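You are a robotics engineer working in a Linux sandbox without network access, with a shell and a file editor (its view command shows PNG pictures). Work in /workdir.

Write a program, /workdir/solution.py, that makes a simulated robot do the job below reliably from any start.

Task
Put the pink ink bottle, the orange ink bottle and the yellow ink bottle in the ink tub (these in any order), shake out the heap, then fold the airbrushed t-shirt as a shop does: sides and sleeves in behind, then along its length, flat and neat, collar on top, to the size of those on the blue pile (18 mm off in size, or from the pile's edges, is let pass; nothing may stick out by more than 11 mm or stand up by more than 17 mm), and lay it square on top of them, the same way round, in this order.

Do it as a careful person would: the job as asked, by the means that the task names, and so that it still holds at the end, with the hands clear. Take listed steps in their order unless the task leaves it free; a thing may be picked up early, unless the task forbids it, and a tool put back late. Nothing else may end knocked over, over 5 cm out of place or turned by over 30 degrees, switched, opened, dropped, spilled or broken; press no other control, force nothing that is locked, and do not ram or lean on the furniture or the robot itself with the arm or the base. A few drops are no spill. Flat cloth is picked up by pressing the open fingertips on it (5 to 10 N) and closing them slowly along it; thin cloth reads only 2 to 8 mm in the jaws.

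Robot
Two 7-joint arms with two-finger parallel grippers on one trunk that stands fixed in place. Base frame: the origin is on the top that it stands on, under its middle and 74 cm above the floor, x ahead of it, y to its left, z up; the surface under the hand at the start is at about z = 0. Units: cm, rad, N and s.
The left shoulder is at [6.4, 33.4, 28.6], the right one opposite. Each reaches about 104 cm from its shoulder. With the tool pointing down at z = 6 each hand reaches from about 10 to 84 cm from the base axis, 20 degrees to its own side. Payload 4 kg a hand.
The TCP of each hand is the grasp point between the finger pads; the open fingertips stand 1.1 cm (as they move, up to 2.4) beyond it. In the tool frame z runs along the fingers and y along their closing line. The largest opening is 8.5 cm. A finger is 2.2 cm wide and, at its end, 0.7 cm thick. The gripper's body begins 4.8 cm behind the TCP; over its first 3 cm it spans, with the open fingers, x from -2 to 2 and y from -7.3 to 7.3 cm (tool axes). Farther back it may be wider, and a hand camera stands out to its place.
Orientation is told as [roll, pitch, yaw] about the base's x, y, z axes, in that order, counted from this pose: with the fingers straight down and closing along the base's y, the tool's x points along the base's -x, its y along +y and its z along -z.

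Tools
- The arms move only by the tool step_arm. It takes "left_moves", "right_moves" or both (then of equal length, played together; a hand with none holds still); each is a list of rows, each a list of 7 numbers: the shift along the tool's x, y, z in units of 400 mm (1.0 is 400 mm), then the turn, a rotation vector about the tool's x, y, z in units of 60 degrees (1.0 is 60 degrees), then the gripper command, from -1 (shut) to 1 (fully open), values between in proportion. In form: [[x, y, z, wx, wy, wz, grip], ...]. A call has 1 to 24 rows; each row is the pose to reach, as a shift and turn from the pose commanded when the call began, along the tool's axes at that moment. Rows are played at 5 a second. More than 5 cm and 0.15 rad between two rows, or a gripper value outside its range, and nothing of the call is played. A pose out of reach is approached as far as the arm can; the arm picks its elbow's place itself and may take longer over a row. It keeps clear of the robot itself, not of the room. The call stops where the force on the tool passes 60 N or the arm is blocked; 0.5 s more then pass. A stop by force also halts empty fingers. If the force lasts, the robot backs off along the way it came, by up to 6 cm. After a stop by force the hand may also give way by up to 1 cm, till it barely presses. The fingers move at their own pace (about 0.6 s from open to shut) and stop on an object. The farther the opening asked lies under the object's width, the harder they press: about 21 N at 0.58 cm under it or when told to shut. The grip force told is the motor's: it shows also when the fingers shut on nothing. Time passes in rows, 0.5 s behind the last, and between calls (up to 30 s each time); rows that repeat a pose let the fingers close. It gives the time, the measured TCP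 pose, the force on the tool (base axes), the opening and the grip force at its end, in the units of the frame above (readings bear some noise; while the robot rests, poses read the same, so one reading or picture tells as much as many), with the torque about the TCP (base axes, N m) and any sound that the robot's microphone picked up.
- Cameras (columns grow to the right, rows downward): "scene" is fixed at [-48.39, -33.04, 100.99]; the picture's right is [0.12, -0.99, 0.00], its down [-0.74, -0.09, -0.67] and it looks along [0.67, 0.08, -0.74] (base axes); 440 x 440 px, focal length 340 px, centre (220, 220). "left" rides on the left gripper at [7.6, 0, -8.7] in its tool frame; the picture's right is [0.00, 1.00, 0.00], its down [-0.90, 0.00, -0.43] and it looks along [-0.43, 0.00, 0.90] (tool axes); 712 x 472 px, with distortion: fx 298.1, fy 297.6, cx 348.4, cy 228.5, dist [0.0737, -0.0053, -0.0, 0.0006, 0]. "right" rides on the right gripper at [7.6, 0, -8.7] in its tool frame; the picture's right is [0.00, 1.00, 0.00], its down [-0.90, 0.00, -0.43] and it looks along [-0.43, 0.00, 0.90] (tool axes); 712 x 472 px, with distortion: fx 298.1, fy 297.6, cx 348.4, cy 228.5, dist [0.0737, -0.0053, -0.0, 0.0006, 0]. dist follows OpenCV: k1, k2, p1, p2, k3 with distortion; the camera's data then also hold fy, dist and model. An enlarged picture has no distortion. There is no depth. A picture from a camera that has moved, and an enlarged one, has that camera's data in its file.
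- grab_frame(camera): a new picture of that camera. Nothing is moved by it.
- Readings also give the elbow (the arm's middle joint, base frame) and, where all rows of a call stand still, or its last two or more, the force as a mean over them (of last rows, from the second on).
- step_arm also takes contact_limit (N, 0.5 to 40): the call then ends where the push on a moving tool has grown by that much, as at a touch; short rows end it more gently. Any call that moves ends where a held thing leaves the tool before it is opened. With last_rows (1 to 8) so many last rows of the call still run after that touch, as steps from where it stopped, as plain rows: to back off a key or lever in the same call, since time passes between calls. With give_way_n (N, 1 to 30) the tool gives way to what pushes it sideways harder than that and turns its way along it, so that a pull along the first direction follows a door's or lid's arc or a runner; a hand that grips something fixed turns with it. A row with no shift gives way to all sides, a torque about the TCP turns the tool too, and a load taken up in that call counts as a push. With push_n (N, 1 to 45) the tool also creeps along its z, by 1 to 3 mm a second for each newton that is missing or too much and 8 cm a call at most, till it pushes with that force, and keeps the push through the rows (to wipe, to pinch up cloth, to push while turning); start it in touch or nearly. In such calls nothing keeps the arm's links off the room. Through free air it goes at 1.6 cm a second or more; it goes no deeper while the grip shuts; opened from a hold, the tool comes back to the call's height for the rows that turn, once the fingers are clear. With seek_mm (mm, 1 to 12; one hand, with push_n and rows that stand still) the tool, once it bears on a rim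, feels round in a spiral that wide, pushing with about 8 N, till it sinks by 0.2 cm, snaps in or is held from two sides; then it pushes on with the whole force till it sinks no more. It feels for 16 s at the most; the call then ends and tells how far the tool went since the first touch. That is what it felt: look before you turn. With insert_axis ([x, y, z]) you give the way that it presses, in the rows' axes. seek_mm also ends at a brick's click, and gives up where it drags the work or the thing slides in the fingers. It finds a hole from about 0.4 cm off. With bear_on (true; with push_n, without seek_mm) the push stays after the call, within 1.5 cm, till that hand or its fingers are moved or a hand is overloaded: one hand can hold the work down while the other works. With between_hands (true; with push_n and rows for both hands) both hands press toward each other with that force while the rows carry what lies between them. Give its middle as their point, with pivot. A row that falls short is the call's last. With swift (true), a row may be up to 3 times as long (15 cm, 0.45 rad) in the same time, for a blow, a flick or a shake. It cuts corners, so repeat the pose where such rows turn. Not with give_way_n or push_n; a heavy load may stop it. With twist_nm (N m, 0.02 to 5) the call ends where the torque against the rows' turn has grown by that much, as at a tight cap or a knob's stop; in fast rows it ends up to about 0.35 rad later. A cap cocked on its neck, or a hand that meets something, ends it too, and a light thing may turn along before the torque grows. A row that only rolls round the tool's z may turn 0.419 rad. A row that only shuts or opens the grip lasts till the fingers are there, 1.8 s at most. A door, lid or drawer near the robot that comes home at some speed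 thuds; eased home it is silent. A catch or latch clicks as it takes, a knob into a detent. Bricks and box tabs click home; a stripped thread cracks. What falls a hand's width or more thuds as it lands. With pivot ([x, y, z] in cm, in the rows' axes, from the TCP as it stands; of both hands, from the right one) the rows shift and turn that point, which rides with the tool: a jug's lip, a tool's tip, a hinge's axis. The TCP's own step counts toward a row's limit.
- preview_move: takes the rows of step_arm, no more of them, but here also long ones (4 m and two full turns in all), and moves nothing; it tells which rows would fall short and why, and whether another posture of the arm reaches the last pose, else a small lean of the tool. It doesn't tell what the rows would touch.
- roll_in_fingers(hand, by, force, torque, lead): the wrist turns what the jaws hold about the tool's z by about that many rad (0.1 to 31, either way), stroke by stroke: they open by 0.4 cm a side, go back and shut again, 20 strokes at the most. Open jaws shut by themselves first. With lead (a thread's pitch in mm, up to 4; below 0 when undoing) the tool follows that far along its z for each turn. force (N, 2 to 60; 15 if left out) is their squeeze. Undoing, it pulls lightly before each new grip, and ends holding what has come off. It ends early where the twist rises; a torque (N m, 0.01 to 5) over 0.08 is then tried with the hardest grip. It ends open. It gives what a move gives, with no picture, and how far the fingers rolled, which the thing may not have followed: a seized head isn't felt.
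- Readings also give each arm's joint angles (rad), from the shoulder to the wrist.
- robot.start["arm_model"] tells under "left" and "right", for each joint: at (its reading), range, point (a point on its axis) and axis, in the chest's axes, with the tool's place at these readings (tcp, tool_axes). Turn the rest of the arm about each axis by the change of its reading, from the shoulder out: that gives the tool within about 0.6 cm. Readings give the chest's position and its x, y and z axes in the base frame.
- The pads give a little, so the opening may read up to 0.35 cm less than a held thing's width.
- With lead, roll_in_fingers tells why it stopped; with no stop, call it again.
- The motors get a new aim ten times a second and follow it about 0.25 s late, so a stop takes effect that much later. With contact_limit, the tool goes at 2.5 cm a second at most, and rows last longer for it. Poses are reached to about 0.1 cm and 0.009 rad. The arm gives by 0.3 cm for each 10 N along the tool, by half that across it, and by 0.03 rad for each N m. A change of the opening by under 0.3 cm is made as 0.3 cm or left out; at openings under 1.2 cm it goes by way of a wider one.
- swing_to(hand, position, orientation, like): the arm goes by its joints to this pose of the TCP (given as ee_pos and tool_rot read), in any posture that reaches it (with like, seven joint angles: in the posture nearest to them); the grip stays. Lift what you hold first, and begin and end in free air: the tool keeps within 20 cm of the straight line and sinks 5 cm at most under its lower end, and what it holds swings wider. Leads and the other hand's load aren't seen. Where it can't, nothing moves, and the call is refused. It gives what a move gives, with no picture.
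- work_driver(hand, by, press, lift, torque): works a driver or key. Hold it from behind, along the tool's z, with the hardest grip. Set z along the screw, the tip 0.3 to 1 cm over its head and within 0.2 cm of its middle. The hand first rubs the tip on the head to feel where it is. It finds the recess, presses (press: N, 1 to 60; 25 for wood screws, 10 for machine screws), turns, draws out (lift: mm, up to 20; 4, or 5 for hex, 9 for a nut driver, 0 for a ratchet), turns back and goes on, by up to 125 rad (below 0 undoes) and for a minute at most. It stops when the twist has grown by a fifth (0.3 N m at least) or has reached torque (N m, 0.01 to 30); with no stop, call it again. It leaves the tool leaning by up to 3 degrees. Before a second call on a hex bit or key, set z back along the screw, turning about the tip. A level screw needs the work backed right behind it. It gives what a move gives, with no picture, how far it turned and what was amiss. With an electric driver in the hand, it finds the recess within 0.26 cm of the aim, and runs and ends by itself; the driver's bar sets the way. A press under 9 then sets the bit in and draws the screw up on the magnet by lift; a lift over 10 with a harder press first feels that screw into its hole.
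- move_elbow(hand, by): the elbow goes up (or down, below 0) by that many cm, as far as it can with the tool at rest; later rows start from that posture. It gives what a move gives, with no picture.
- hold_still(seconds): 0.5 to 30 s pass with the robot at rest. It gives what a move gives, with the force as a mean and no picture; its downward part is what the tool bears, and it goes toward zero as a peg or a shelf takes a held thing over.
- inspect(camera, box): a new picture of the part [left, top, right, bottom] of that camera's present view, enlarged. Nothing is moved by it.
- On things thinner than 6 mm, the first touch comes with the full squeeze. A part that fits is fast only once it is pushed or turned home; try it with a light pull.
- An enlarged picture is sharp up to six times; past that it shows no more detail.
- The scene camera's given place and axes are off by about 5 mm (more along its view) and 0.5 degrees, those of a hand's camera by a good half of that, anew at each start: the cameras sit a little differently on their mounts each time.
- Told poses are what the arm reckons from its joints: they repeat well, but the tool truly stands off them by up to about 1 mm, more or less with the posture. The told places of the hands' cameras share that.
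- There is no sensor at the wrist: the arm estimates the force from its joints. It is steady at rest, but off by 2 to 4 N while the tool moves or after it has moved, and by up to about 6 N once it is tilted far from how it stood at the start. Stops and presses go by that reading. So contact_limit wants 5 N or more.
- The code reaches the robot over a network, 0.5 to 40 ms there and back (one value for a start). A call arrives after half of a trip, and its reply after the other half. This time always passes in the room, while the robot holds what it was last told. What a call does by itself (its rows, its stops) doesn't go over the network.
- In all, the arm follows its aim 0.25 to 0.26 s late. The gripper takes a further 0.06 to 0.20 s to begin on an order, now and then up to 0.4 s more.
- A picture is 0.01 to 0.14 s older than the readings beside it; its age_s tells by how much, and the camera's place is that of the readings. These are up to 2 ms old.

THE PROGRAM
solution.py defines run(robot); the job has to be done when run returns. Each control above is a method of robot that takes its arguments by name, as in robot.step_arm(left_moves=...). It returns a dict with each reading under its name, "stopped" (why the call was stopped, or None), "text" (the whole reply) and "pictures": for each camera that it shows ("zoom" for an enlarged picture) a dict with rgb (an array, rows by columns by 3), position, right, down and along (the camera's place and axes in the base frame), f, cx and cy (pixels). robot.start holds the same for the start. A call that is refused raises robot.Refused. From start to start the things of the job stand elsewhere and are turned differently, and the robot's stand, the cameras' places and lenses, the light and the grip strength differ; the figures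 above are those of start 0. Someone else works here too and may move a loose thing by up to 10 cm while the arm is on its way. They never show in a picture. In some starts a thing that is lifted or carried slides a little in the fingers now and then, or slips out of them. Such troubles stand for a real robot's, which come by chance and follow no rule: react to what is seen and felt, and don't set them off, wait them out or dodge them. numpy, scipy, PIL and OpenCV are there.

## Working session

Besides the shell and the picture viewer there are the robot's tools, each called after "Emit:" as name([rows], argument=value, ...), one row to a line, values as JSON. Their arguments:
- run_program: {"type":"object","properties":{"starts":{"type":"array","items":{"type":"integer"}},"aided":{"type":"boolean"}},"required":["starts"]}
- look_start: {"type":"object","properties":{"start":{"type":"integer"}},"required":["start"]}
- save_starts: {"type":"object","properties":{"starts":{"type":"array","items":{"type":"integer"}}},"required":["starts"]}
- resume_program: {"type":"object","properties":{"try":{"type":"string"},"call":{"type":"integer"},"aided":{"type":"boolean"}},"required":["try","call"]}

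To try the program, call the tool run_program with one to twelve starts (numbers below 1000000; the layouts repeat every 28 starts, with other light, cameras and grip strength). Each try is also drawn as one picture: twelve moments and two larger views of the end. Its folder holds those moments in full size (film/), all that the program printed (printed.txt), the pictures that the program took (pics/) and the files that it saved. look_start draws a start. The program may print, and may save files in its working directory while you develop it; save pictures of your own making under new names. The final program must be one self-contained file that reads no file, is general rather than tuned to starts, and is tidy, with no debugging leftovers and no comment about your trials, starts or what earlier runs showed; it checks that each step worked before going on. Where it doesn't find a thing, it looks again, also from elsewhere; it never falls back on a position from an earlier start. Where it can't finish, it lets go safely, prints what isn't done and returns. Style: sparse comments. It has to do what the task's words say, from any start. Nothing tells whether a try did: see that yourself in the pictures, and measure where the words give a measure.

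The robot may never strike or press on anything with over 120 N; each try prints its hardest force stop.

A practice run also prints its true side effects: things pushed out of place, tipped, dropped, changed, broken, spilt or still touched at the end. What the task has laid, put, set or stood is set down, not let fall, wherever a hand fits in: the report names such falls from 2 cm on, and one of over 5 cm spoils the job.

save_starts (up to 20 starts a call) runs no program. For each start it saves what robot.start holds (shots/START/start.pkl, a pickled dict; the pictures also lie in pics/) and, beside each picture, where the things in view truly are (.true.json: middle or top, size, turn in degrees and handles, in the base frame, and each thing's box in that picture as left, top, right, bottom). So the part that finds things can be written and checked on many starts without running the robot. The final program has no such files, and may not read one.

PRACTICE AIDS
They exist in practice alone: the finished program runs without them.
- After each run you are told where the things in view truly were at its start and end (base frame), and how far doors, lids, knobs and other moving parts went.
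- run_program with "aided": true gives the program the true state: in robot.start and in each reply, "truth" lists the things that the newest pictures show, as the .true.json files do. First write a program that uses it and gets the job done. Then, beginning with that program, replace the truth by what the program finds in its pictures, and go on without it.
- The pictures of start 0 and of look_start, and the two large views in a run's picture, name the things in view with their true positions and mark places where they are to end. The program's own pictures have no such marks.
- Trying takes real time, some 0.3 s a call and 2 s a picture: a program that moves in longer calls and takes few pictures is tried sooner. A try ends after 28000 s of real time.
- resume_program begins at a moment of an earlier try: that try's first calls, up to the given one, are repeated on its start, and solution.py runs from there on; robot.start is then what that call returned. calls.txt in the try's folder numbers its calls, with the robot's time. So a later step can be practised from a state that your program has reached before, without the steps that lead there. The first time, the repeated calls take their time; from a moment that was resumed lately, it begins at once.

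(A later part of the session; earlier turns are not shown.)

```bash
cd /workdir; ls; ls src dev; wc -l src/*; cat dev/mk.sh; cat dev/xlog.py
```

```text
__pycache__
dev
pics
runs
shots
solution.py
src
start0
dev:
base0.py
col.py
draw.py
e1.py
e2.py
e3.py
e4.py
fake.py
k0.py
kin0.py
lib.py
load.txt
maps.png
maps.py
mast.py
mk.sh
off.py
sheet.py
sheet0.png
sheet1.png
sheet2.png
t.png
t2.png
t_b0.py
t_b1.py
t_bench.py
t_cl.py
t_feas.py
t_follow.py
t_ik.py
t_plan.py
t_sh.py
t_th0.py
t_th1.py
t_th2.py
tab.py
tile.py
tr.py
u.py
xlog.py

src:
p1_geom.py
p2_vision.py
p3_rig.py
p4_things.py
p5_shirt.py
p6_plan.py
p7_cloth.py
  303 src/p1_geom.py
  229 src/p2_vision.py
  300 src/p3_rig.py
  272 src/p4_things.py
  152 src/p5_shirt.py
  241 src/p6_plan.py
  412 src/p7_cloth.py
 1909 total
#!/bin/bash
# usage: mk.sh "starts list" limit parts...
cd /workdir; S=$1; L=$2; shift; shift
cat "$@" > solution.py; echo "STARTS=[$S]; LIMIT=$L" >> solution.py; python -m py_compile solution.py && wc -l solution.py

import time, json, pickle, traceback, sys
T0 = time.time()
LOGF = None
def say(*a):
    global LOGF
    if LOGF is None: LOGF = open('log.txt', 'a')
    np.set_printoptions(precision=2, suppress=True, linewidth=200)
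    print(*a, file=LOGF, flush=True)
_call = Rig.call
NCALL = [0]
def _logged(self, tool, **a):
    r = _call(self, tool, **a); NCALL[0] += 1; l = self.reading
    n = max([len(v) for k, v in a.items() if k.endswith('_moves')] + [0])
    o = {k: v for k, v in a.items() if not k.endswith('_moves') and k not in ('like', 'orientation', 'position')}
    hs = [h for h in HANDS if h + '_moves' in a or a.get('hand') == h]
    say(f"[{NCALL[0]} t={l['t']:.1f} R={time.time()-T0:.0f}] {tool[:4]} {n or ''} {o or ''}", *[f"|{h[0]} {l[h+'_ee_pos']} F{l[h+'_force']} w{l[h+'_width']}" for h in hs], ('STOP ' + r['stopped'][:110]) if r.get('stopped') else '')
    return r
Rig.call = _logged
def truth(rig, name):
    return [t for t in rig.reading.get('truth', []) if t['name'] == name]
def dump(name, obj):
    pickle.dump(obj, open(name + '.pkl', 'wb'))
```

```bash
cd /workdir; cat src/p1_geom.py src/p2_vision.py
```

```text
"""Tidy the ink bottles away, shake out the t-shirt, fold it and lay it on the pile.

Lengths are in cm, angles in rad, all in the base frame. A hand's state is the vector
[x, y, z, yaw, lean x, lean y, opening]: yaw is where the camera side faces, lean is
the tilt of the fingers from straight down.
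"""
import itertools

import cv2
import numpy as np
from scipy import ndimage, optimize
from scipy.spatial.transform import Rotation

HANDS = ('left', 'right')
OTHER = {'left': 'right', 'right': 'left'}
SHOULDER = {'left': np.array([6., 33., 28.58]), 'right': np.array([6., -33., 28.58])}
JOINT_SIGN = {'left': np.array([-1, 1, 1, 1, 1, 1, 1]), 'right': np.array([1, 1, -1, 1, -1, 1, -1])}
JOINT_RANGE = np.array([3., 2.17, 3., 2.53, 3., 2.04, 3.])
UPPER_ARM, FOREARM, WRIST_TO_TCP = 42.08, 31.43, 30.95
OPEN = 8.5
CAMERA_AT = np.array([7.6, 0., -8.7])
CAMERA_AXES = np.array([[0., 1., 0.], [-.903, 0., -.43], [-.43, 0., .903]])
MAST = np.array([[-.5 - .266 * (z - 12), 0., z, 2.8] for z in range(12, 80, 5)] + [[-14., 0., 88., 11.]])


class Failed(Exception):
    """A step that cannot be completed."""


class Slipped(Failed):
    """A hand has lost what it held."""


# ---------------------------------------------------------------- geometry

def norm(v):
    return np.linalg.norm(v, axis=-1)


def unit(v):
    v = np.asarray(v, float)
    return v / (norm(v)[..., None] + 1e-9)


def wrap(a):
    return (a + np.pi) % (2 * np.pi) - np.pi


def heading(a):
    return np.stack([np.cos(a), np.sin(a)], -1)


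def angle(v):
    v = np.asarray(v)
    return np.arctan2(v[..., 1], v[..., 0])


def perp(v):
    v = np.asarray(v)
    return np.stack([-v[..., 1], v[..., 0]], -1)


def at_height(xy, z):
    xy = np.asarray(xy, float)[..., :2]
    return np.concatenate([xy, np.broadcast_to(z, xy.shape[:-1])[..., None]], -1)


def product(*ranges):
    return np.stack(np.meshgrid(*ranges, indexing='ij'), -1).reshape(-1, len(ranges)).astype(float)


def to_world(frame, local):
    """Points given in a frame [x, y, angle], in the base frame."""
    frame, local = np.asarray(frame, float), np.asarray(local, float)
    e = heading(frame[..., 2])
    return frame[..., :2] + local[..., :1] * e + local[..., 1:2] * perp(e)


def to_local(frame, points):
    frame = np.asarray(frame, float)
    e, d = heading(frame[..., 2]), np.asarray(points, float)[..., :2] - frame[..., :2]
    return np.stack([(d * e).sum(-1), (d * perp(e)).sum(-1)], -1)


def rot(x, y, z):
    v = np.stack(np.broadcast_arrays(x, y, z), -1).astype(float)
    return Rotation.from_rotvec(v.reshape(-1, 3)).as_matrix().reshape(v.shape[:-1] + (3, 3))


def state(xy, z, yaw, lean=(0., 0.), opening=OPEN):
    xy, lean = np.asarray(xy, float), np.asarray(lean, float)
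    return np.stack(np.broadcast_arrays(xy[..., 0], xy[..., 1], z, yaw, lean[..., 0], lean[..., 1], opening),
                    -1).astype(float)


def changed(s, shift=(0., 0., 0.), z=None, opening=None):
    s = np.array(s, float)
    s[..., :len(shift)] += shift
    if z is not None:
        s[..., 2] = z
    if opening is not None:
        s[..., 6] = opening
    return s


def tool_axes(s):
    return rot(s[..., 5], -s[..., 4], 0) @ rot(0, 0, s[..., 3]) * [1, -1, -1]


def azimuth(hand, xy):
    return angle(np.asarray(xy)[..., :2] - SHOULDER[hand][:2])


def tip_length(opening):
    """How far the fingertips stand beyond the TCP."""
    return 2.4 - 1.3 * (np.maximum(np.asarray(opening) - 1., 0) / 7.5) ** 2.15


# ---------------------------------------------------------------- the arms and the room

HAND_BALLS = np.array([  # x, y, share of the opening added to y, z, radius (tool frame)
    [0, 0, 0, -31, 6.], [0, 0, 0, -24, 4.9], [0, 0, 0, -18, 4.7], [0, 0, 0, -12, 4.2], [0, 0, 0, -8.5, 3.6],
    [5.5, 3, 0, -17, 2.4], [5.5, -3, 0, -17, 2.4], [7.4, 0, 0, -10, 2.8],
    [0, 3.6, .18, -7, 2.2], [0, -3.6, -.18, -7, 2.2], [0, 1.3, .5, -3, 1.4], [0, -1.3, -.5, -3, 1.4],
    [0, .4, .5, .3, 1.], [0, -.4, -.5, .3, 1.]])
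BALL_RADII = np.r_[7.5, 7., 7., 7., 7.8, 6., 5.5, 5.5, HAND_BALLS[:, 4]]


def arm_balls(hand, s, elbow):
    """The centres of the balls that fill the arm."""
    shoulder, axes = SHOULDER[hand], tool_axes(s)
    wrist = s[..., :3] - WRIST_TO_TCP * axes[..., 2]
    local = np.stack(np.broadcast_arrays(HAND_BALLS[:, 0], HAND_BALLS[:, 1] + HAND_BALLS[:, 2] * s[..., 6:],
                                         HAND_BALLS[:, 3]), -1)
    return np.concatenate([
        shoulder + (elbow - shoulder)[..., None, :] * np.linspace(0, 1, 5)[:, None],
        elbow[..., None, :] + (wrist - elbow)[..., None, :] * np.array([.25, .5, .75])[:, None],
        s[..., None, :3] + local @ np.swapaxes(axes, -1, -2)], -2)


def posture(hand, s):
    """The joint angles and balls of the arm with its elbow up, and the slack to its limits."""
    axes = tool_axes(s)
    v = s[..., :3] - WRIST_TO_TCP * axes[..., 2] - SHOULDER[hand]
    reach, q1 = norm(v), angle(v)
    q4 = np.arccos(np.clip((reach ** 2 - UPPER_ARM ** 2 - FOREARM ** 2) / (2 * UPPER_ARM * FOREARM), -1, 1))
    q2 = np.arctan2(norm(v[..., :2]), v[..., 2]) - np.arctan2(FOREARM * np.sin(q4), UPPER_ARM + FOREARM * np.cos(q4))
    m = rot(0, -q2 - q4, 0) @ rot(0, 0, -q1) @ axes
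    side = np.where(m[..., 0, 2] < 0, -1, 1)
    q5, q6 = angle(side[..., None] * m[..., :2, 2]), side * np.arccos(np.clip(m[..., 2, 2], -1, 1))
    q7 = np.arctan2(-side * m[..., 2, 1], side * m[..., 2, 0])
    elbow = SHOULDER[hand] + UPPER_ARM * at_height(heading(q1) * np.sin(q2)[..., None], np.cos(q2))
    twist = np.where(np.abs(q6) < .5, np.abs(wrap(q5 + q7)) + .3, np.abs(q7))
    joints = np.min([2.7 - np.abs(q1), 2.1 - q2, 2. - np.abs(q6), 2.85 - twist, 3.3 - np.abs(s[..., 3] - q1)], 0)
    slack = np.min([1.5 * (72.8 - reach), 1.5 * (reach - 25.), norm(v[..., :2]) - 12., 25 * joints], 0)
    return np.stack([q1, q2, 0 * q1, q4, q5, q6, q7], -1) * JOINT_SIGN[hand], arm_balls(hand, s, elbow), slack


def follow(hand, joints, rows):
    """The balls and the slack along the rows, for an arm that moves its joints as little as it can."""
    q, elbows, slack = np.array(joints) * JOINT_SIGN[hand], [], []
    for place, goal in zip(rows[:, :3] - SHOULDER[hand], tool_axes(rows) * [-1, -1, 1]):
        for share in (1 / 4, 1 / 3, 1 / 2, 1.):
            axes, points, spins = np.eye(3), [np.zeros(3)], []
            for i, length in enumerate((0, 0, UPPER_ARM, 0, FOREARM, 0, WRIST_TO_TCP)):
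                c, s = np.cos(q[i]), np.sin(q[i])
                spins.append(axes[:, 2 - i % 2])
                axes = axes @ ([[c, 0, s], [0, 1, 0], [-s, 0, c]] if i % 2 else [[c, -s, 0], [s, c, 0], [0, 0, 1]])
                points.append(points[-1] + length * axes[:, 2])
            jacobian = np.hstack([np.cross(spins, points[-1] - points[:-1]) / 100, spins]).T
            turn = goal @ axes.T
            error = np.r_[(place - points[-1]) / 100, (turn - turn.T)[[2, 0, 1], [1, 2, 0]] / 2]
            q = q + share * jacobian.T @ np.linalg.solve(jacobian @ jacobian.T + 1e-5 * np.eye(6), error)
        elbows.append(SHOULDER[hand] + points[3])
        slack.append(25 * (JOINT_RANGE - np.abs(q)).min())
    return arm_balls(hand, rows, np.array(elbows)), np.array(slack)


def arm_gap(balls, other):
    gap = norm(balls[..., :, None, :] - other[..., None, :, :]) - BALL_RADII[:, None] - BALL_RADII
    return gap.min((-1, -2)) - 2.5


class Block:
    """An upright prism on the bench: a rectangle with rounded corners, and a height."""

    def __init__(self, frame, size, height, radius=0.):
        self.frame, self.size = np.array(frame, float), np.array(size, float)
        self.height, self.radius = height, radius

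    @property
    def xy(self):
        return self.frame[:2]

    def distance(self, xy):
        d = np.abs(to_local(self.frame, xy)) - self.size / 2
        return norm(np.maximum(d, 0)) + np.minimum(d.max(-1), 0) - self.radius

    def corners(self):
        return to_world(self.frame, np.array([[1, 1], [-1, 1], [-1, -1], [1, -1]]) * (self.size / 2 + self.radius))


class Lump:
    """An upright prism round some points of the bench."""
    NORMALS = heading(np.arange(16) * np.pi / 8)

    def __init__(self, points, height):
        self.xy, self.reach, self.height = points.mean(0), (points @ self.NORMALS.T).max(0), height

    def distance(self, xy):
        return (np.asarray(xy)[..., :2] @ self.NORMALS.T - self.reach).max(-1)


class Room:
    """The bench, the walls along it and whatever stands on it."""

    def __init__(self, bench, walls):
        self.bench, self.walls = bench, walls
        self.things = {'mast': Block([-2, 0, 0], [12, 2], 12.5, 3.5)}
        for hand in HANDS:
            self.things[hand] = Block([*SHOULDER[hand][:2], 0], [0, 0], 28., 5.2)

    def wall_gap(self, xy):
        across = to_local(self.bench.frame, xy)[..., 1]
        return np.min([self.bench.size[1] / 2 - side * across for side in self.walls], 0)

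    def free(self, xy, overhang=0., ignore=()):
        """How far a point on the bench is from everything that cloth should not lie on."""
        gaps = [thing.distance(xy) for name, thing in self.things.items() if name not in ignore]
        return np.min(gaps + [self.wall_gap(xy), overhang - self.bench.distance(xy)], 0)

    def clearance(self, hand, balls, ignore=()):
        """The gap between an arm and the room; near the bench and low things less of it is needed."""
        far, radii = balls[..., 3:, :], BALL_RADII[3:]
        gaps = [(self.wall_gap(far) - radii).min(-1) - .7, 3 * (balls[..., :-4, 2] - BALL_RADII[:-4]).min(-1)]
        for name, thing in self.things.items():
            if name not in ignore:
                side, above = thing.distance(far[..., 2:, :]), far[..., 2:, 2] - thing.height
                gap = (np.hypot(np.maximum(side, 0), np.maximum(above, 0)) - radii[2:]).min(-1)
                gaps.append(gap - 1. if thing.height > 12 else 2 * gap)
        up = unit(MAST[-2, :3] - MAST[0, :3])
        nearest = MAST[0, :3] + np.clip((far - MAST[0, :3]) @ up, 0, 70)[..., None] * up
        mast = np.minimum(norm(far - nearest) - MAST[0, 3], norm(far - MAST[-1, :3]) - MAST[-1, 3])
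        gaps += [(mast - radii).min(-1) - 1.5, (norm(far - SHOULDER[OTHER[hand]]) - radii).min(-1) - 9.]
        return np.min(gaps, 0)

    def margin(self, hand, s, other=None, ignore=()):
        """The least of the arm's slack to its limits and its clearance from the room and the other arm's balls."""
        _, balls, slack = posture(hand, s)
        margin = np.minimum(slack, self.clearance(hand, balls, ignore))
        return margin if other is None else np.minimum(margin, arm_gap(balls, other))


def subdivide(keys, step=4.6, turn=.135):
    """Rows that lead through the key states of one or both hands, in step with each other."""
    keys = {hand: np.asarray(k, float) for hand, k in keys.items()}
    counts = 1
    for k in keys.values():
        turns = Rotation.from_matrix(tool_axes(k[:-1] + .01 * np.diff(k, axis=0)) @ np.swapaxes(tool_axes(k[:-1]), 1, 2))
        needed = np.maximum(norm(np.diff(k[:, :3], axis=0)) / step, 100 * turns.magnitude() / turn)
        counts = np.maximum(counts, np.ceil(needed - 1e-6).astype(int))
    return {hand: np.concatenate([np.linspace(a, b, n + 1)[1:] for a, b, n in zip(k, k[1:], counts)])
            for hand, k in keys.items()}


def arc(hand, a, b, radius=None, n=7):
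    """Key states from a to b that swing round the shoulder."""
    centre, t = SHOULDER[hand][:2], np.linspace(0, 1, n)
    az = np.linspace(azimuth(hand, a), azimuth(hand, b), n)
    r = np.linspace(norm(a[:2] - centre), norm(b[:2] - centre), n)
    if radius is not None:
        r += (radius - r) * np.minimum(1, 3 * np.minimum(t, 1 - t))
    keys = np.linspace(a, b, n)
    keys[:, :2] = centre + r[:, None] * heading(az)
    lean = np.linspace(to_local([0, 0, az[0]], a[4:6]), to_local([0, 0, az[-1]], b[4:6]), n)
    keys[:, 4:6] = lean[:, :1] * heading(az) + lean[:, 1:] * perp(heading(az))
    return keys


LEANS = product(np.arange(-.45, 1.55, .15), [-.5, -.25, 0., .25, .5])


def fit_leans(room, hand, keys, fixed=(0,), other=None, ignore=()):
    """The keys with the least and smoothest leans that keep the arm clear and in reach, and their cost."""
    keys = np.asarray(keys, float)
    out = heading(azimuth(hand, keys))[:, None]
    options = np.repeat(keys[:, None], len(LEANS), 1)
    options[..., 4:6] = LEANS[:, :1] * out + LEANS[:, 1:] * perp(out)
    for i in fixed:
        options[i] = keys[i]
    margin = room.margin(hand, options, None if other is None else other[..., None, :, :], ignore)
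    cost = norm(options[..., 4:6]) ** 2 + .12 * np.maximum(5 - margin, 0) ** 2
    total, links = cost[0], []
    for i in range(1, len(keys)):
        length = max(norm(keys[i, :3] - keys[i - 1, :3]), 1.)
        step = total[:, None] + 40 / length * norm(options[i - 1, :, None, 4:6] - options[i, None, :, 4:6]) ** 2
        links.append(step.argmin(0))
        total = step.min(0) + cost[i]
    chosen = [total.argmin()]
    for link in links[::-1]:
        chosen.append(link[chosen[-1]])
    return options[np.arange(len(keys)), chosen[::-1]], total.min()


# ---------------------------------------------------------------- pictures

INKS = {'pink': (175, 228), 'orange': (250, 295), 'yellow': (295, 328)}  # hue, degrees


class View:
    """A picture with its camera; colours are told relative to the green of the bench."""

    def __init__(self, picture, hand=None, bench_colour=None):
        self.rgb = np.asarray(picture['rgb'])
        self.position = np.array(picture['position'], float)
        self.axes = np.array([picture[k] for k in ('right', 'down', 'along')], float)
        self.focal = np.array([picture['f'], picture.get('fy') or picture['f']])
        self.centre = np.array([picture['cx'], picture['cy']])
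        self.dist = np.zeros(5) if picture.get('dist') is None else np.array(picture['dist'], float)
        self.hand, self.post, self.hiders = hand, None, np.zeros((0, 4))
        log = np.log(cv2.GaussianBlur(self.rgb.astype(np.float32), (0, 0), .8) + 6)
        self.light = log.mean(-1)
        colour = np.stack([2 * log[..., 1] - log[..., 0] - log[..., 2], log[..., 2] - log[..., 0]], -1)
        self.bench_colour = self._bench_colour(colour, bench_colour)
        self.green, self.blue = np.moveaxis(colour - self.bench_colour, -1, 0)

    def _bench_colour(self, colour, known):
        colour = colour[::3, ::3][self.light[::3, ::3] > 3.9]
        estimate = known
        if known is None:
            greenish = colour[(colour[:, 0] > .24) & (np.abs(colour[:, 1] - .08) < .28)]
            estimate = np.median(greenish, 0) if len(greenish) > 300 else np.array([.37, .08])
        for _ in range(3):
            near = colour[norm(colour - estimate) < .11]
            if len(near) > 800:
                estimate = np.median(near, 0)
        return estimate

    def pixel(self, points):
        d = (np.asarray(points, float) - self.position) @ self.axes.T
        xy = d[..., :2] / np.maximum(d[..., 2:], 1e-3)
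        r2 = np.minimum((xy ** 2).sum(-1, keepdims=True), 4)
        xy = xy * (1 + self.dist[0] * r2 + self.dist[1] * r2 ** 2)
        return np.clip(xy * self.focal + self.centre, -9999, 9999)

    def ray(self, pixels):
        seen = (np.asarray(pixels, float) - self.centre) / self.focal
        xy = seen
        for _ in range(8):
            r2 = (xy ** 2).sum(-1, keepdims=True)
            xy = seen / (1 + self.dist[0] * r2 + self.dist[1] * r2 ** 2)
        return unit(at_height(xy, 1.) @ self.axes)

    def ground(self, pixels, z=0.):
        ray = self.ray(pixels)
        return self.position[:2] + ray[..., :2] * (z - self.position[2]) / np.minimum(ray[..., 2:], -1e-3)

    def sample(self, layer, points):
        uv = self.pixel(points)
        return ndimage.map_coordinates(np.asarray(layer, np.float32), [uv[..., 1], uv[..., 0]], order=1)

    def sees(self, points):
        points = np.asarray(points, float)
        uv = self.pixel(points)
        seen = ((uv >= 1) & (uv <= np.array(self.rgb.shape[1::-1]) - 2)).all(-1)
        d = points[seen] - self.position
        clear = past_fingers(d @ self.axes.T) if self.hand else np.ones(len(d), bool)
        length, rays = norm(d), unit(d)
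        for *centre, radius in self.hiders:
            offset = np.array(centre) - self.position
            along = rays @ offset
            nearest = np.clip(along, 0, length)
            clear &= offset @ offset - nearest * (2 * along - nearest) > radius ** 2
        seen[seen] = clear
        return seen

    def behind(self, block, xy):
        """Whether the block stands on these points of the bench or hides them."""
        rise = np.linspace(0, block.height, 5 if block.height > 6 else 3) / self.position[2]
        return np.min([block.distance(xy + share * (self.position[:2] - xy)) for share in rise], 0) < .4

    def bench(self):
        return (np.abs(self.green) < .15) & (np.abs(self.blue) < .15)

    def shirt_blue(self):
        """From 0 on the bench to 1 on the shirts."""
        return np.clip((self.blue - .6 * self.green) / .42, 0, 1)

    def grey(self):
        return (np.abs(self.green + .35) < .19) & (np.abs(self.blue + .05) < .2)

    def inked(self, ink=None):
        """Where the picture is strongly pink, orange or yellow, or has one of these inks' hue."""
        green, blue = self.green + .35, self.blue + .09
        if ink is None:
            return (np.hypot(green, blue) > .55) & (blue < -.1) & (blue < -.8 * green)
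        hue = np.degrees(np.arctan2(blue, green)) % 360
        return (np.hypot(green, blue) > .85) & (hue > INKS[ink][0]) & (hue < INKS[ink][1])

    def shirt(self):
        return np.maximum(self.shirt_blue(), self.inked())


def past_fingers(d):
    """Whether directions in a hand camera's axes pass the open gripper."""
    x, y = np.abs(d[..., 0]) / np.maximum(d[..., 2], 1e-3), d[..., 1] / np.maximum(d[..., 2], 1e-3)
    return (d[..., 2] > 0) & ((y < .12) | ((x < .29) & (y < .55)) | ((x > .7) & (y < .36)))


class Grid:
    """A top-down raster of part of the bench."""

    def __init__(self, points, border, cell):
        points = np.asarray(points, float).reshape(-1, 2)
        self.origin, self.cell = points.min(0) - border, cell
        rows, columns = np.ceil((np.ptp(points, axis=0) + 2 * border) / cell).astype(int)
        self.xy = self.origin + cell * product(range(rows), range(columns)).reshape(rows, columns, 2)

    def sample(self, layer, xy, outside=0.):
        index = (np.asarray(xy, float)[..., :2] - self.origin) / self.cell
        flat = index.reshape(-1, 2).T
        return ndimage.map_coordinates(np.asarray(layer, np.float32), flat, order=1, cval=outside).reshape(index.shape[:-1])

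    def disc(self, radius):
        size = 2 * int(round(radius / self.cell)) + 1
        return cv2.getStructuringElement(cv2.MORPH_ELLIPSE, (size, size))

    def opened(self, mask, radius):
        return cv2.morphologyEx(mask.astype(np.uint8), cv2.MORPH_OPEN, self.disc(radius)) > 0

    def closed(self, mask, radius):
        return cv2.morphologyEx(mask.astype(np.uint8), cv2.MORPH_CLOSE, self.disc(radius)) > 0

    def parts(self, mask, least):
        """The connected parts of at least that area, largest first."""
        labels, _ = ndimage.label(mask)
        areas = np.bincount(labels.ravel())[1:] * self.cell ** 2
        return [labels == i + 1 for i in np.argsort(-areas) if areas[i] >= least]

    def area(self, mask):
        return mask.sum() * self.cell ** 2

    def outline(self, mask):
        contours, _ = cv2.findContours(mask.astype(np.uint8), cv2.RETR_EXTERNAL, cv2.CHAIN_APPROX_NONE)
        return self.origin + self.cell * max(contours, key=len)[:, 0, ::-1]

    def depth(self, mask):
        """Signed distance from the mask's edge, positive inside."""
        return self.cell * (ndimage.distance_transform_edt(mask) - ndimage.distance_transform_edt(~mask) + .5 - mask)


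class Mosaic:
    """Views laid over a grid at height z; steep and near views count most, and blocks hide what is behind them."""

    def __init__(self, grid, views, z=0., blocks=()):
        points = at_height(grid.xy, z)
        self.parts, total = [], np.zeros(points.shape[:2])
        for view in views:
            seen = view.sees(points)
            for block in blocks:
                near = seen & (block.distance(grid.xy) < 1 + block.height * norm(view.position - points) / view.position[2])
                seen[near] = ~view.behind(block, grid.xy[near])
            d = view.position - points[seen]
            weight = (view.focal[0] / 5 / norm(d) * (d[:, 2] / norm(d)) ** 2) ** 4
            self.parts.append((view, seen, view.pixel(points[seen]).T[::-1], weight))
            total[seen] += weight
        self.seen, self.total = total > 0, np.maximum(total, 1e-12)

    def __call__(self, layer_of):
        merged = np.zeros_like(self.total)
        for view, seen, pixels, weight in self.parts:
            merged[seen] += weight * ndimage.map_coordinates(np.asarray(layer_of(view), np.float32), pixels, order=1)
        return merged / self.total


def block_round(points, height):
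    """The smallest rectangle round the points, its first axis the longer one."""
    centre, size, turn = cv2.minAreaRect(np.asarray(points, np.float32))
    if size[0] < size[1]:
        size, turn = size[::-1], turn + 90
    return Block([*centre, np.radians(turn)], size, height)


def find_bench(views):
    """The bench's top, and the long sides of it that may have a wall (a wall shades the top beside it)."""
    grid = Grid([[-110, -130], [130, 130]], 0, .5)
    parts = grid.parts(grid.opened(Mosaic(grid, views)(View.bench) > .5, 1.5), 300)
    if not parts:
        raise Failed('the bench is not in sight')
    bench = block_round(np.concatenate([grid.outline(part) for part in parts]), 0.)
    half, shade = bench.size / 2, {}
    for side in (-1, 1):
        along = np.arange(5 - half[0], half[0] - 5)
        rim, inner = (at_height(to_world(bench.frame, product(along, [side * (half[1] - inset)])), 0.) for inset in (2, 16))
        darker = []
        for view in views:
            good = np.all([view.sees(p) & (view.sample(view.bench(), p) > .5) for p in (rim, inner)], 0)
            darker.extend((view.sample(view.light, inner) - view.sample(view.light, rim))[good])
        shade[side] = np.median(darker) if len(darker) > 10 else 0.
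        if any(side * to_local(bench.frame, view.position)[1] > half[1] + 2 for view in views):
            shade[side] = -1.
    return bench, [side for side in shade if shade[side] > shade[-side] - .05]



def fit_rectangle(grid, evidence, size, height, free_size=False):
    """The rectangle that best parts the evidence (1 thing, -1 not, 0 unseen), and how well it does."""
    def weights(distance):
        return np.where(distance < -2, .3, -np.tanh(distance / .25) * (distance < 2))

    evidence, best = evidence.astype(np.float32), None
    patch = Grid([[0, 0]], grid.cell * np.ceil((norm(size) / 2 + 2) / grid.cell), grid.cell)
    for turn in np.arange(24) * np.pi / 24:
        kernel = weights(Block([0, 0, turn], size, 0).distance(patch.xy)).astype(np.float32)
        score = cv2.filter2D(evidence, -1, kernel, borderType=cv2.BORDER_CONSTANT)
        if best is None or score.max() > best[0]:
            best = score.max(), [*grid.xy.reshape(-1, 2)[score.argmax()], turn]
    near = Block(best[1], size, 0).distance(grid.xy) < 5
    xy, evidence = grid.xy[near], evidence[near]

    def block(p):
        return Block(best[1] + p[:3] * [1, 1, .1], size + (p[3:] if free_size else 0), height)

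    def misfit(p):
        w = weights(block(p).distance(xy))
        return -(w @ evidence) / np.abs(w).sum()

    count = 5 if free_size else 3
    simplex = np.vstack([np.zeros(count), .6 * np.eye(count)])
    fit = optimize.minimize(misfit, simplex[0], method='Nelder-Mead',
                            options={'initial_simplex': simplex, 'xatol': .04, 'fatol': 1e-3})
    return block(fit.x), -fit.fun
```

```bash
cd /workdir; cat src/p3_rig.py
```

```text
# ---------------------------------------------------------------- moving and looking

class Script(dict):
    """Rows of states for one or both hands, built up piece by piece."""

    def __init__(self, start):
        super().__init__({hand: np.zeros((0, 7)) for hand in start})
        self.last = {hand: np.array(s, float) for hand, s in start.items()}

    def to(self, keys, step=4.6, turn=.135):
        keys = {hand: np.vstack([self.last[hand], keys[hand]]) for hand in self}
        for hand, rows in subdivide(keys, step, turn).items():
            self[hand], self.last[hand] = np.vstack([self[hand], rows]), rows[-1]
        return self

    def by(self, shift=(0., 0., 0.), z=None, opening=None, step=4.6):
        return self.to({hand: changed(s, shift, z, opening) for hand, s in self.last.items()}, step)

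    def wait(self, rows):
        for _ in range(rows):
            self.by()
        return self


class Rig:
    """The robot: keeps track of what each hand was told, and plans its moves through free air."""

    def __init__(self, robot):
        self.robot, self.reading = robot, dict(robot.start)
        self.aim, self.colours, self.room, self.posts = {}, {}, None, {}
        for hand in HANDS:
            self.aim[hand] = self.measured(hand)

    def measured(self, hand):
        r = self.reading
        axes = Rotation.from_euler('xyz', r[hand + '_tool_rot']).as_matrix() * [-1, 1, -1]
        lean = unit(axes[:2, 2]) * np.arccos(np.clip(-axes[2, 2], -1, 1))
        yaw = angle((rot(-lean[1], lean[0], 0) @ axes)[:2, 0])
        position = np.array(r[hand + '_ee_pos'], float)
        if hand in self.aim:
            near, opening = self.aim[hand][3], self.aim[hand][6]
        else:
            near = azimuth(hand, position) - .8 * JOINT_SIGN[hand][6] * r[hand + '_joint angles'][6]
            opening = min(self.width(hand), OPEN)
        return state(position, position[2], near + wrap(yaw - near), lean, opening)

    def width(self, hand):
        return self.reading[hand + '_width']

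    def force(self, hand):
        return np.array(self.reading[hand + '_force'], float)

    def call(self, tool, **arguments):
        reply = getattr(self.robot, tool)(**arguments)
        self.reading.update(reply)
        return reply

    def script(self, *hands):
        return Script({hand: self.aim[hand] for hand in hands})

    def balls(self, hand):
        return arm_balls(hand, self.aim[hand], np.array(self.reading[hand + '_elbow'], float))

    def play(self, rows, **options):
        """Plays the hands' rows; returns why they were stopped, or None."""
        scale = 3 if options.get('swift') else 1
        while len(next(iter(rows.values()))):
            rows, moves = self.script(*rows).to(rows, 4.9 * scale, .145 * scale), {}
            for hand in rows:
                now, axes = rows[hand][:24], tool_axes(self.aim[hand])
                turn = Rotation.from_matrix(axes.T @ tool_axes(now)).as_rotvec()
                moves[hand + '_moves'] = np.hstack([(now[:, :3] - self.aim[hand][:3]) @ axes / 40, turn / (np.pi / 3),
                                                    np.clip(2 * now[:, 6:] / OPEN - 1, -1, 1)]).tolist()
            stopped = self.call('step_arm', **moves, **options)['stopped']
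            for hand in rows:
                now = rows[hand][:24]
                self.aim[hand] = now[norm(now[:, :3] - self.reading[hand + '_ee_pos']).argmin() if stopped else -1].copy()
                error = self.measured(hand) - self.aim[hand]
                if stopped or 'push_n' in options or norm(error[:3]) > 1.2 or norm(error[3:6]) > .06:
                    self.aim[hand] += error
                elif self.aim[hand][2] > 8 and self.aim[hand][6] > 3:
                    self.aim[hand] += .5 * error
            if stopped and 'left the tool' in stopped:
                raise Slipped(stopped)
            if stopped:
                return stopped
            rows = {hand: r[24:] for hand, r in rows.items()}
        return None

    def margin(self, rows, ignore=(), alone=False, drift=False):
        """Row by row, the least margin of the moving hands, with their elbows up or drifting as they will."""
        arms = {hand: follow(hand, self.reading[hand + '_joint angles'], r) if drift else posture(hand, r)[1:]
                for hand, r in rows.items()}
        gaps = [np.minimum(slack, self.room.clearance(hand, balls, ignore)) for hand, (balls, slack) in arms.items()]
        if not alone:
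            gaps.append(arm_gap(*(arms[hand][0] if hand in arms else self.balls(hand) for hand in HANDS)))
        return np.min(gaps, 0)

    def glide(self, rows, ignore=()):
        """Plays rows through free air, pausing to lift an elbow that would drift into something."""
        while len(next(iter(rows.values()))):
            astray = self.margin(rows, ignore, drift=True) < np.minimum(self.margin(rows, ignore), 3.) - 1.
            count = len(astray)
            if astray.any():
                aloft = np.flatnonzero(np.min([r[:, 2] for r in rows.values()], 0) > 8)
                before = aloft[aloft < astray.argmax() - 1]
                count = 1 + (before[-1] if len(before) else astray.argmax() + 1)
            stopped = self.play({hand: r[:count] for hand, r in rows.items()})
            if stopped:
                raise Failed(stopped)
            rows = {hand: r[count:] for hand, r in rows.items()}
            if count < len(astray):
                for hand in rows:
                    self.settle(hand, 2.5)

    def settle(self, hand, allowed=5.):
        """Brings a wandering elbow back up."""
        joints, balls, _ = posture(hand, self.aim[hand])
        twisted = np.abs(joints - self.reading[hand + '_joint angles']).max() > 1.2 and abs(joints[5]) > .4
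        if self.aim[hand][2] > 8 and (twisted or norm(balls[4] - self.reading[hand + '_elbow']) > allowed):
            self.swing(hand, self.aim[hand])

    def let_go(self, hand, low=3.5):
        """Lowers what the hand may still hold, opens it and takes it up."""
        if self.aim[hand][6] < 1 and self.width(hand) > .15 and self.aim[hand][2] > low:
            try:
                self.play(self.script(hand).by(z=min(self.aim[hand][2], low + 11)))
                self.play(self.script(hand).by(z=low, step=.5), contact_limit=7)
            except Slipped:
                pass
        self.play(self.script(hand).by(opening=max(self.aim[hand][6], 5.)).wait(2)
                  .by(z=max(self.aim[hand][2], low + 12)).by(opening=OPEN))

    def unwind(self):
        """Rolls each hand until its camera faces away from its shoulder, the middle of the wrist's range."""
        keys = {}
        for hand in HANDS:
            keys[hand] = self.aim[hand].copy()
            keys[hand][3], keys[hand][6] = azimuth(hand, keys[hand]), OPEN
        self.play(self.script(*HANDS).to(keys))

    def way(self, hand, goal, other, floor=0., ignore=()):
        """The shortest way to a state that clears the room and the other arm's balls, and its margin."""
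        start = self.aim[hand]
        ends = self.room.margin(hand, np.array([start, goal]), other, ignore)
        need, best = min(2.5, ends.min() - .2), None
        lowest = max(floor, min(start[2], goal[2]) + 3, 10.)
        options = [[goal]] if min(start[2], goal[2]) >= max(floor, 10.) else []
        for radius in (None, 52., 62.):
            for z in (lowest, max(lowest, 20.), max(lowest, 30.), max(lowest, 42.)):
                a, b = changed(start, z=max(start[2], z)), changed(goal, z=max(goal[2], z))
                a[6] = goal[6] if start[6] > goal[6] > 3 else start[6]
                options.append(np.vstack([arc(hand, a, b, radius), goal]))
        for refit in (False, True):
            for keys in options[::3] if refit else options:
                if refit:
                    keys = fit_leans(self.room, hand, np.vstack([start, keys]), (0, -1), other, ignore)[0][1:]
                script = Script({hand: start}).to({hand: keys})
                margin = self.room.margin(hand, script[hand], other, ignore).min()
                score = 30 * min(margin - need, 0) - len(script[hand])
                if best is None or score > best[0]:
                    best = score, script, margin
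            if best[2] >= need:
                break
        return best[1], best[2] - min(need, 0.)

    def travel(self, hand, goal, floor=0., ignore=(), sight=None):
        """Takes a hand to a state through free air; the other arm first makes room if it has to."""
        script, margin = self.way(hand, goal, self.balls(OTHER[hand]), floor, ignore)
        if margin < 1. or sight is not None:
            alone, free = self.way(hand, goal, None, floor, ignore)
            if self.make_room(OTHER[hand], (alone if free > margin + .5 else script)[hand], sight):
                script, margin = self.way(hand, goal, self.balls(OTHER[hand]), floor, ignore)
        if margin < -.5:
            raise Failed(f'the {hand} arm finds no clear way')
        self.glide(script, ignore)
        if norm(self.aim[hand][:3] - goal[:3]) > 1 and self.aim[hand][2] > 8:
            self.swing(hand, goal)
        if norm(self.aim[hand][:3] - goal[:3]) > 1:
            raise Failed(f'the {hand} arm did not get there')

    def swing(self, hand, goal):
        orientation = Rotation.from_matrix(tool_axes(goal) * [-1, 1, -1]).as_euler('xyz')
        try:
            self.call('swing_to', hand=hand, position=goal[:3].tolist(), orientation=orientation.tolist(),
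                      like=posture(hand, goal)[0].tolist())
        except self.robot.Refused:
            return
        self.aim[hand] = self.measured(hand)

    def posts_of(self, hand):
        """Clear states high over the bench, to look from or to wait at."""
        if hand not in self.posts:
            az, r, z, out, side, roll = product(np.arange(-2.4, 2.5, .2), [34, 43, 52, 61, 70, 79], [26, 38, 50, 62, 72],
                                                [.1, .4, .7, 1.], [-.4, 0, .4], [-1.6, -.8, 0, .8, 1.6]).T
            e = heading(az)
            posts = state(SHOULDER[hand][:2] + r[:, None] * e, z, az + roll, out[:, None] * e + side[:, None] * perp(e))
            posts = posts[self.room.bench.distance(posts) < 12]
            self.posts[hand] = posts[self.room.margin(hand, posts) > 4]
        return self.posts[hand]

    def effort(self, hand, states):
        d = states - self.aim[hand]
        return np.maximum(norm(d[..., :3]), 33 * norm(d[..., 3:6]))

    def make_room(self, hand, rows, sight=None):
        """Moves an idle hand off the other arm's rows and its lines of sight; says whether it had to."""
        busy = posture(OTHER[hand], rows[np.linspace(0, len(rows) - 1, min(len(rows), 14)).astype(int)])[1]

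        def room_left(balls):
            gap = np.min([arm_gap(balls, b) for b in busy], 0)
            if sight is not None:
                gap = np.minimum(gap, (norm(balls[..., 3:, None, :] - sight) - BALL_RADII[3:, None]).min((-1, -2)))
            return gap

        if room_left(self.balls(hand)) > 3:
            return False
        posts = self.posts_of(hand)
        posts = posts[np.abs(posts[:, 3] - azimuth(hand, posts)) < .1][::2]
        score = np.minimum(room_left(posture(hand, posts)[1]), 12) - .03 * self.effort(hand, posts)
        for goal in posts[np.argsort(-score)[:40:4]]:
            script, margin = self.way(hand, goal, self.balls(OTHER[hand]))
            if margin > 0:
                self.glide(script)
                self.settle(hand)
                return True
        return False

    def view(self, camera, picture=None):
        picture = picture or self.call('grab_frame', camera=camera)['pictures'][camera]
        view = View(picture, camera if camera in HANDS else None, self.colours.get(camera))
        self.colours[camera] = view.bench_colour
        hiders = [MAST, [[-2, 0, 6, 8.5]]]
        for hand in HANDS:
            balls = np.column_stack([self.balls(hand), BALL_RADII])
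            hiders += [balls[:5] if hand == camera else balls, [[*SHOULDER[hand][:2], z, 5.8] for z in range(2, 27, 6)]]
        view.hiders, view.post = np.concatenate(hiders), np.copy(self.aim.get(camera))
        return view

    def sight(self, hand, posts, points):
        """How well each point is seen from each post: 0 if hidden, more if near and from above."""
        axes = tool_axes(posts)
        eye = posts[:, :3] + axes @ CAMERA_AT
        d = points - eye[:, None]
        local = d @ (axes @ CAMERA_AXES.T)
        x, y = (local[..., i] / np.maximum(local[..., 2], 1e-3) for i in (0, 1))
        seen = (local[..., 2] > 0) & (np.abs(x) < 1.) & (y > -.68) & ((y < .09) | ((np.abs(x) < .25) & (y < .48)))
        length = norm(d)
        for foot, radius in [(SHOULDER[h][:2], 8.) for h in HANDS] + [(np.array([-2., 0.]), 5.)]:
            t = np.clip(((foot - eye[:, None, :2]) * d[..., :2]).sum(-1) / (norm(d[..., :2]) ** 2 + 1e-6), 0, 1)
            nearest = eye[:, None] + t[..., None] * d
            seen &= (norm(nearest[..., :2] - foot) > radius) | (t > .97)
        return seen * (d[..., 2] / length) ** 2 * (50 / length) ** .5

    def look(self, points, hands=HANDS, avoid=(), apart=8.):
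        """Goes where the points are best seen from, and returns the view."""
        options = []
        for hand in hands:
            posts = self.posts_of(hand)
            sight = self.sight(hand, posts, points)
            score = (sight > 0).mean(1) * 2 + sight.mean(1) - .0012 * self.effort(hand, posts)
            for place in avoid:
                score -= apart / 40 * (norm(posts[:, :3] - place[:3]) < apart)
            options += [(score[i], hand, posts[i]) for i in np.argsort(-score)[:12:3]]
        for _, hand, post in sorted(options, key=lambda option: -option[0]):
            eye = post[:3] + tool_axes(post) @ CAMERA_AT
            some = points[np.linspace(0, len(points) - 1, min(len(points), 12)).astype(int)]
            try:
                self.travel(hand, post, sight=np.linspace(eye, some, 8).reshape(-1, 3))
            except Failed:
                continue
            return self.view(hand)
        raise Failed('no place to look from')

    def survey(self, views, thorough):
        """Adds views from both hands until every part of the bench has been seen about that well."""
        half = self.room.bench.size / 2
        spots = at_height(to_world(self.room.bench.frame, product(np.linspace(-half[0] - 3, half[0] + 3, 24),
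                                                                 np.linspace(2 - half[1], half[1] - 2, 11))), 0.)
        spots = spots[self.room.free(spots, 9) > 1]
        known = np.zeros(len(spots))
        for _ in range(5):
            options = []
            for hand in HANDS:
                posts = self.posts_of(hand)[::3]
                gain = np.maximum(np.minimum(self.sight(hand, posts, spots), thorough) - known, 0).mean(1)
                gain -= .0002 * self.effort(hand, posts)
                options += [(gain[i], hand, posts[i]) for i in np.argsort(-gain)[:9:3]]
            for gain, hand, post in sorted(options, key=lambda option: -option[0]):
                if gain < .012:
                    return
                try:
                    self.travel(hand, post)
                except Failed:
                    continue
                views.append(self.view(hand))
                known = np.maximum(known, self.sight(hand, post[None], spots)[0] * views[-1].sees(spots))
                break
```

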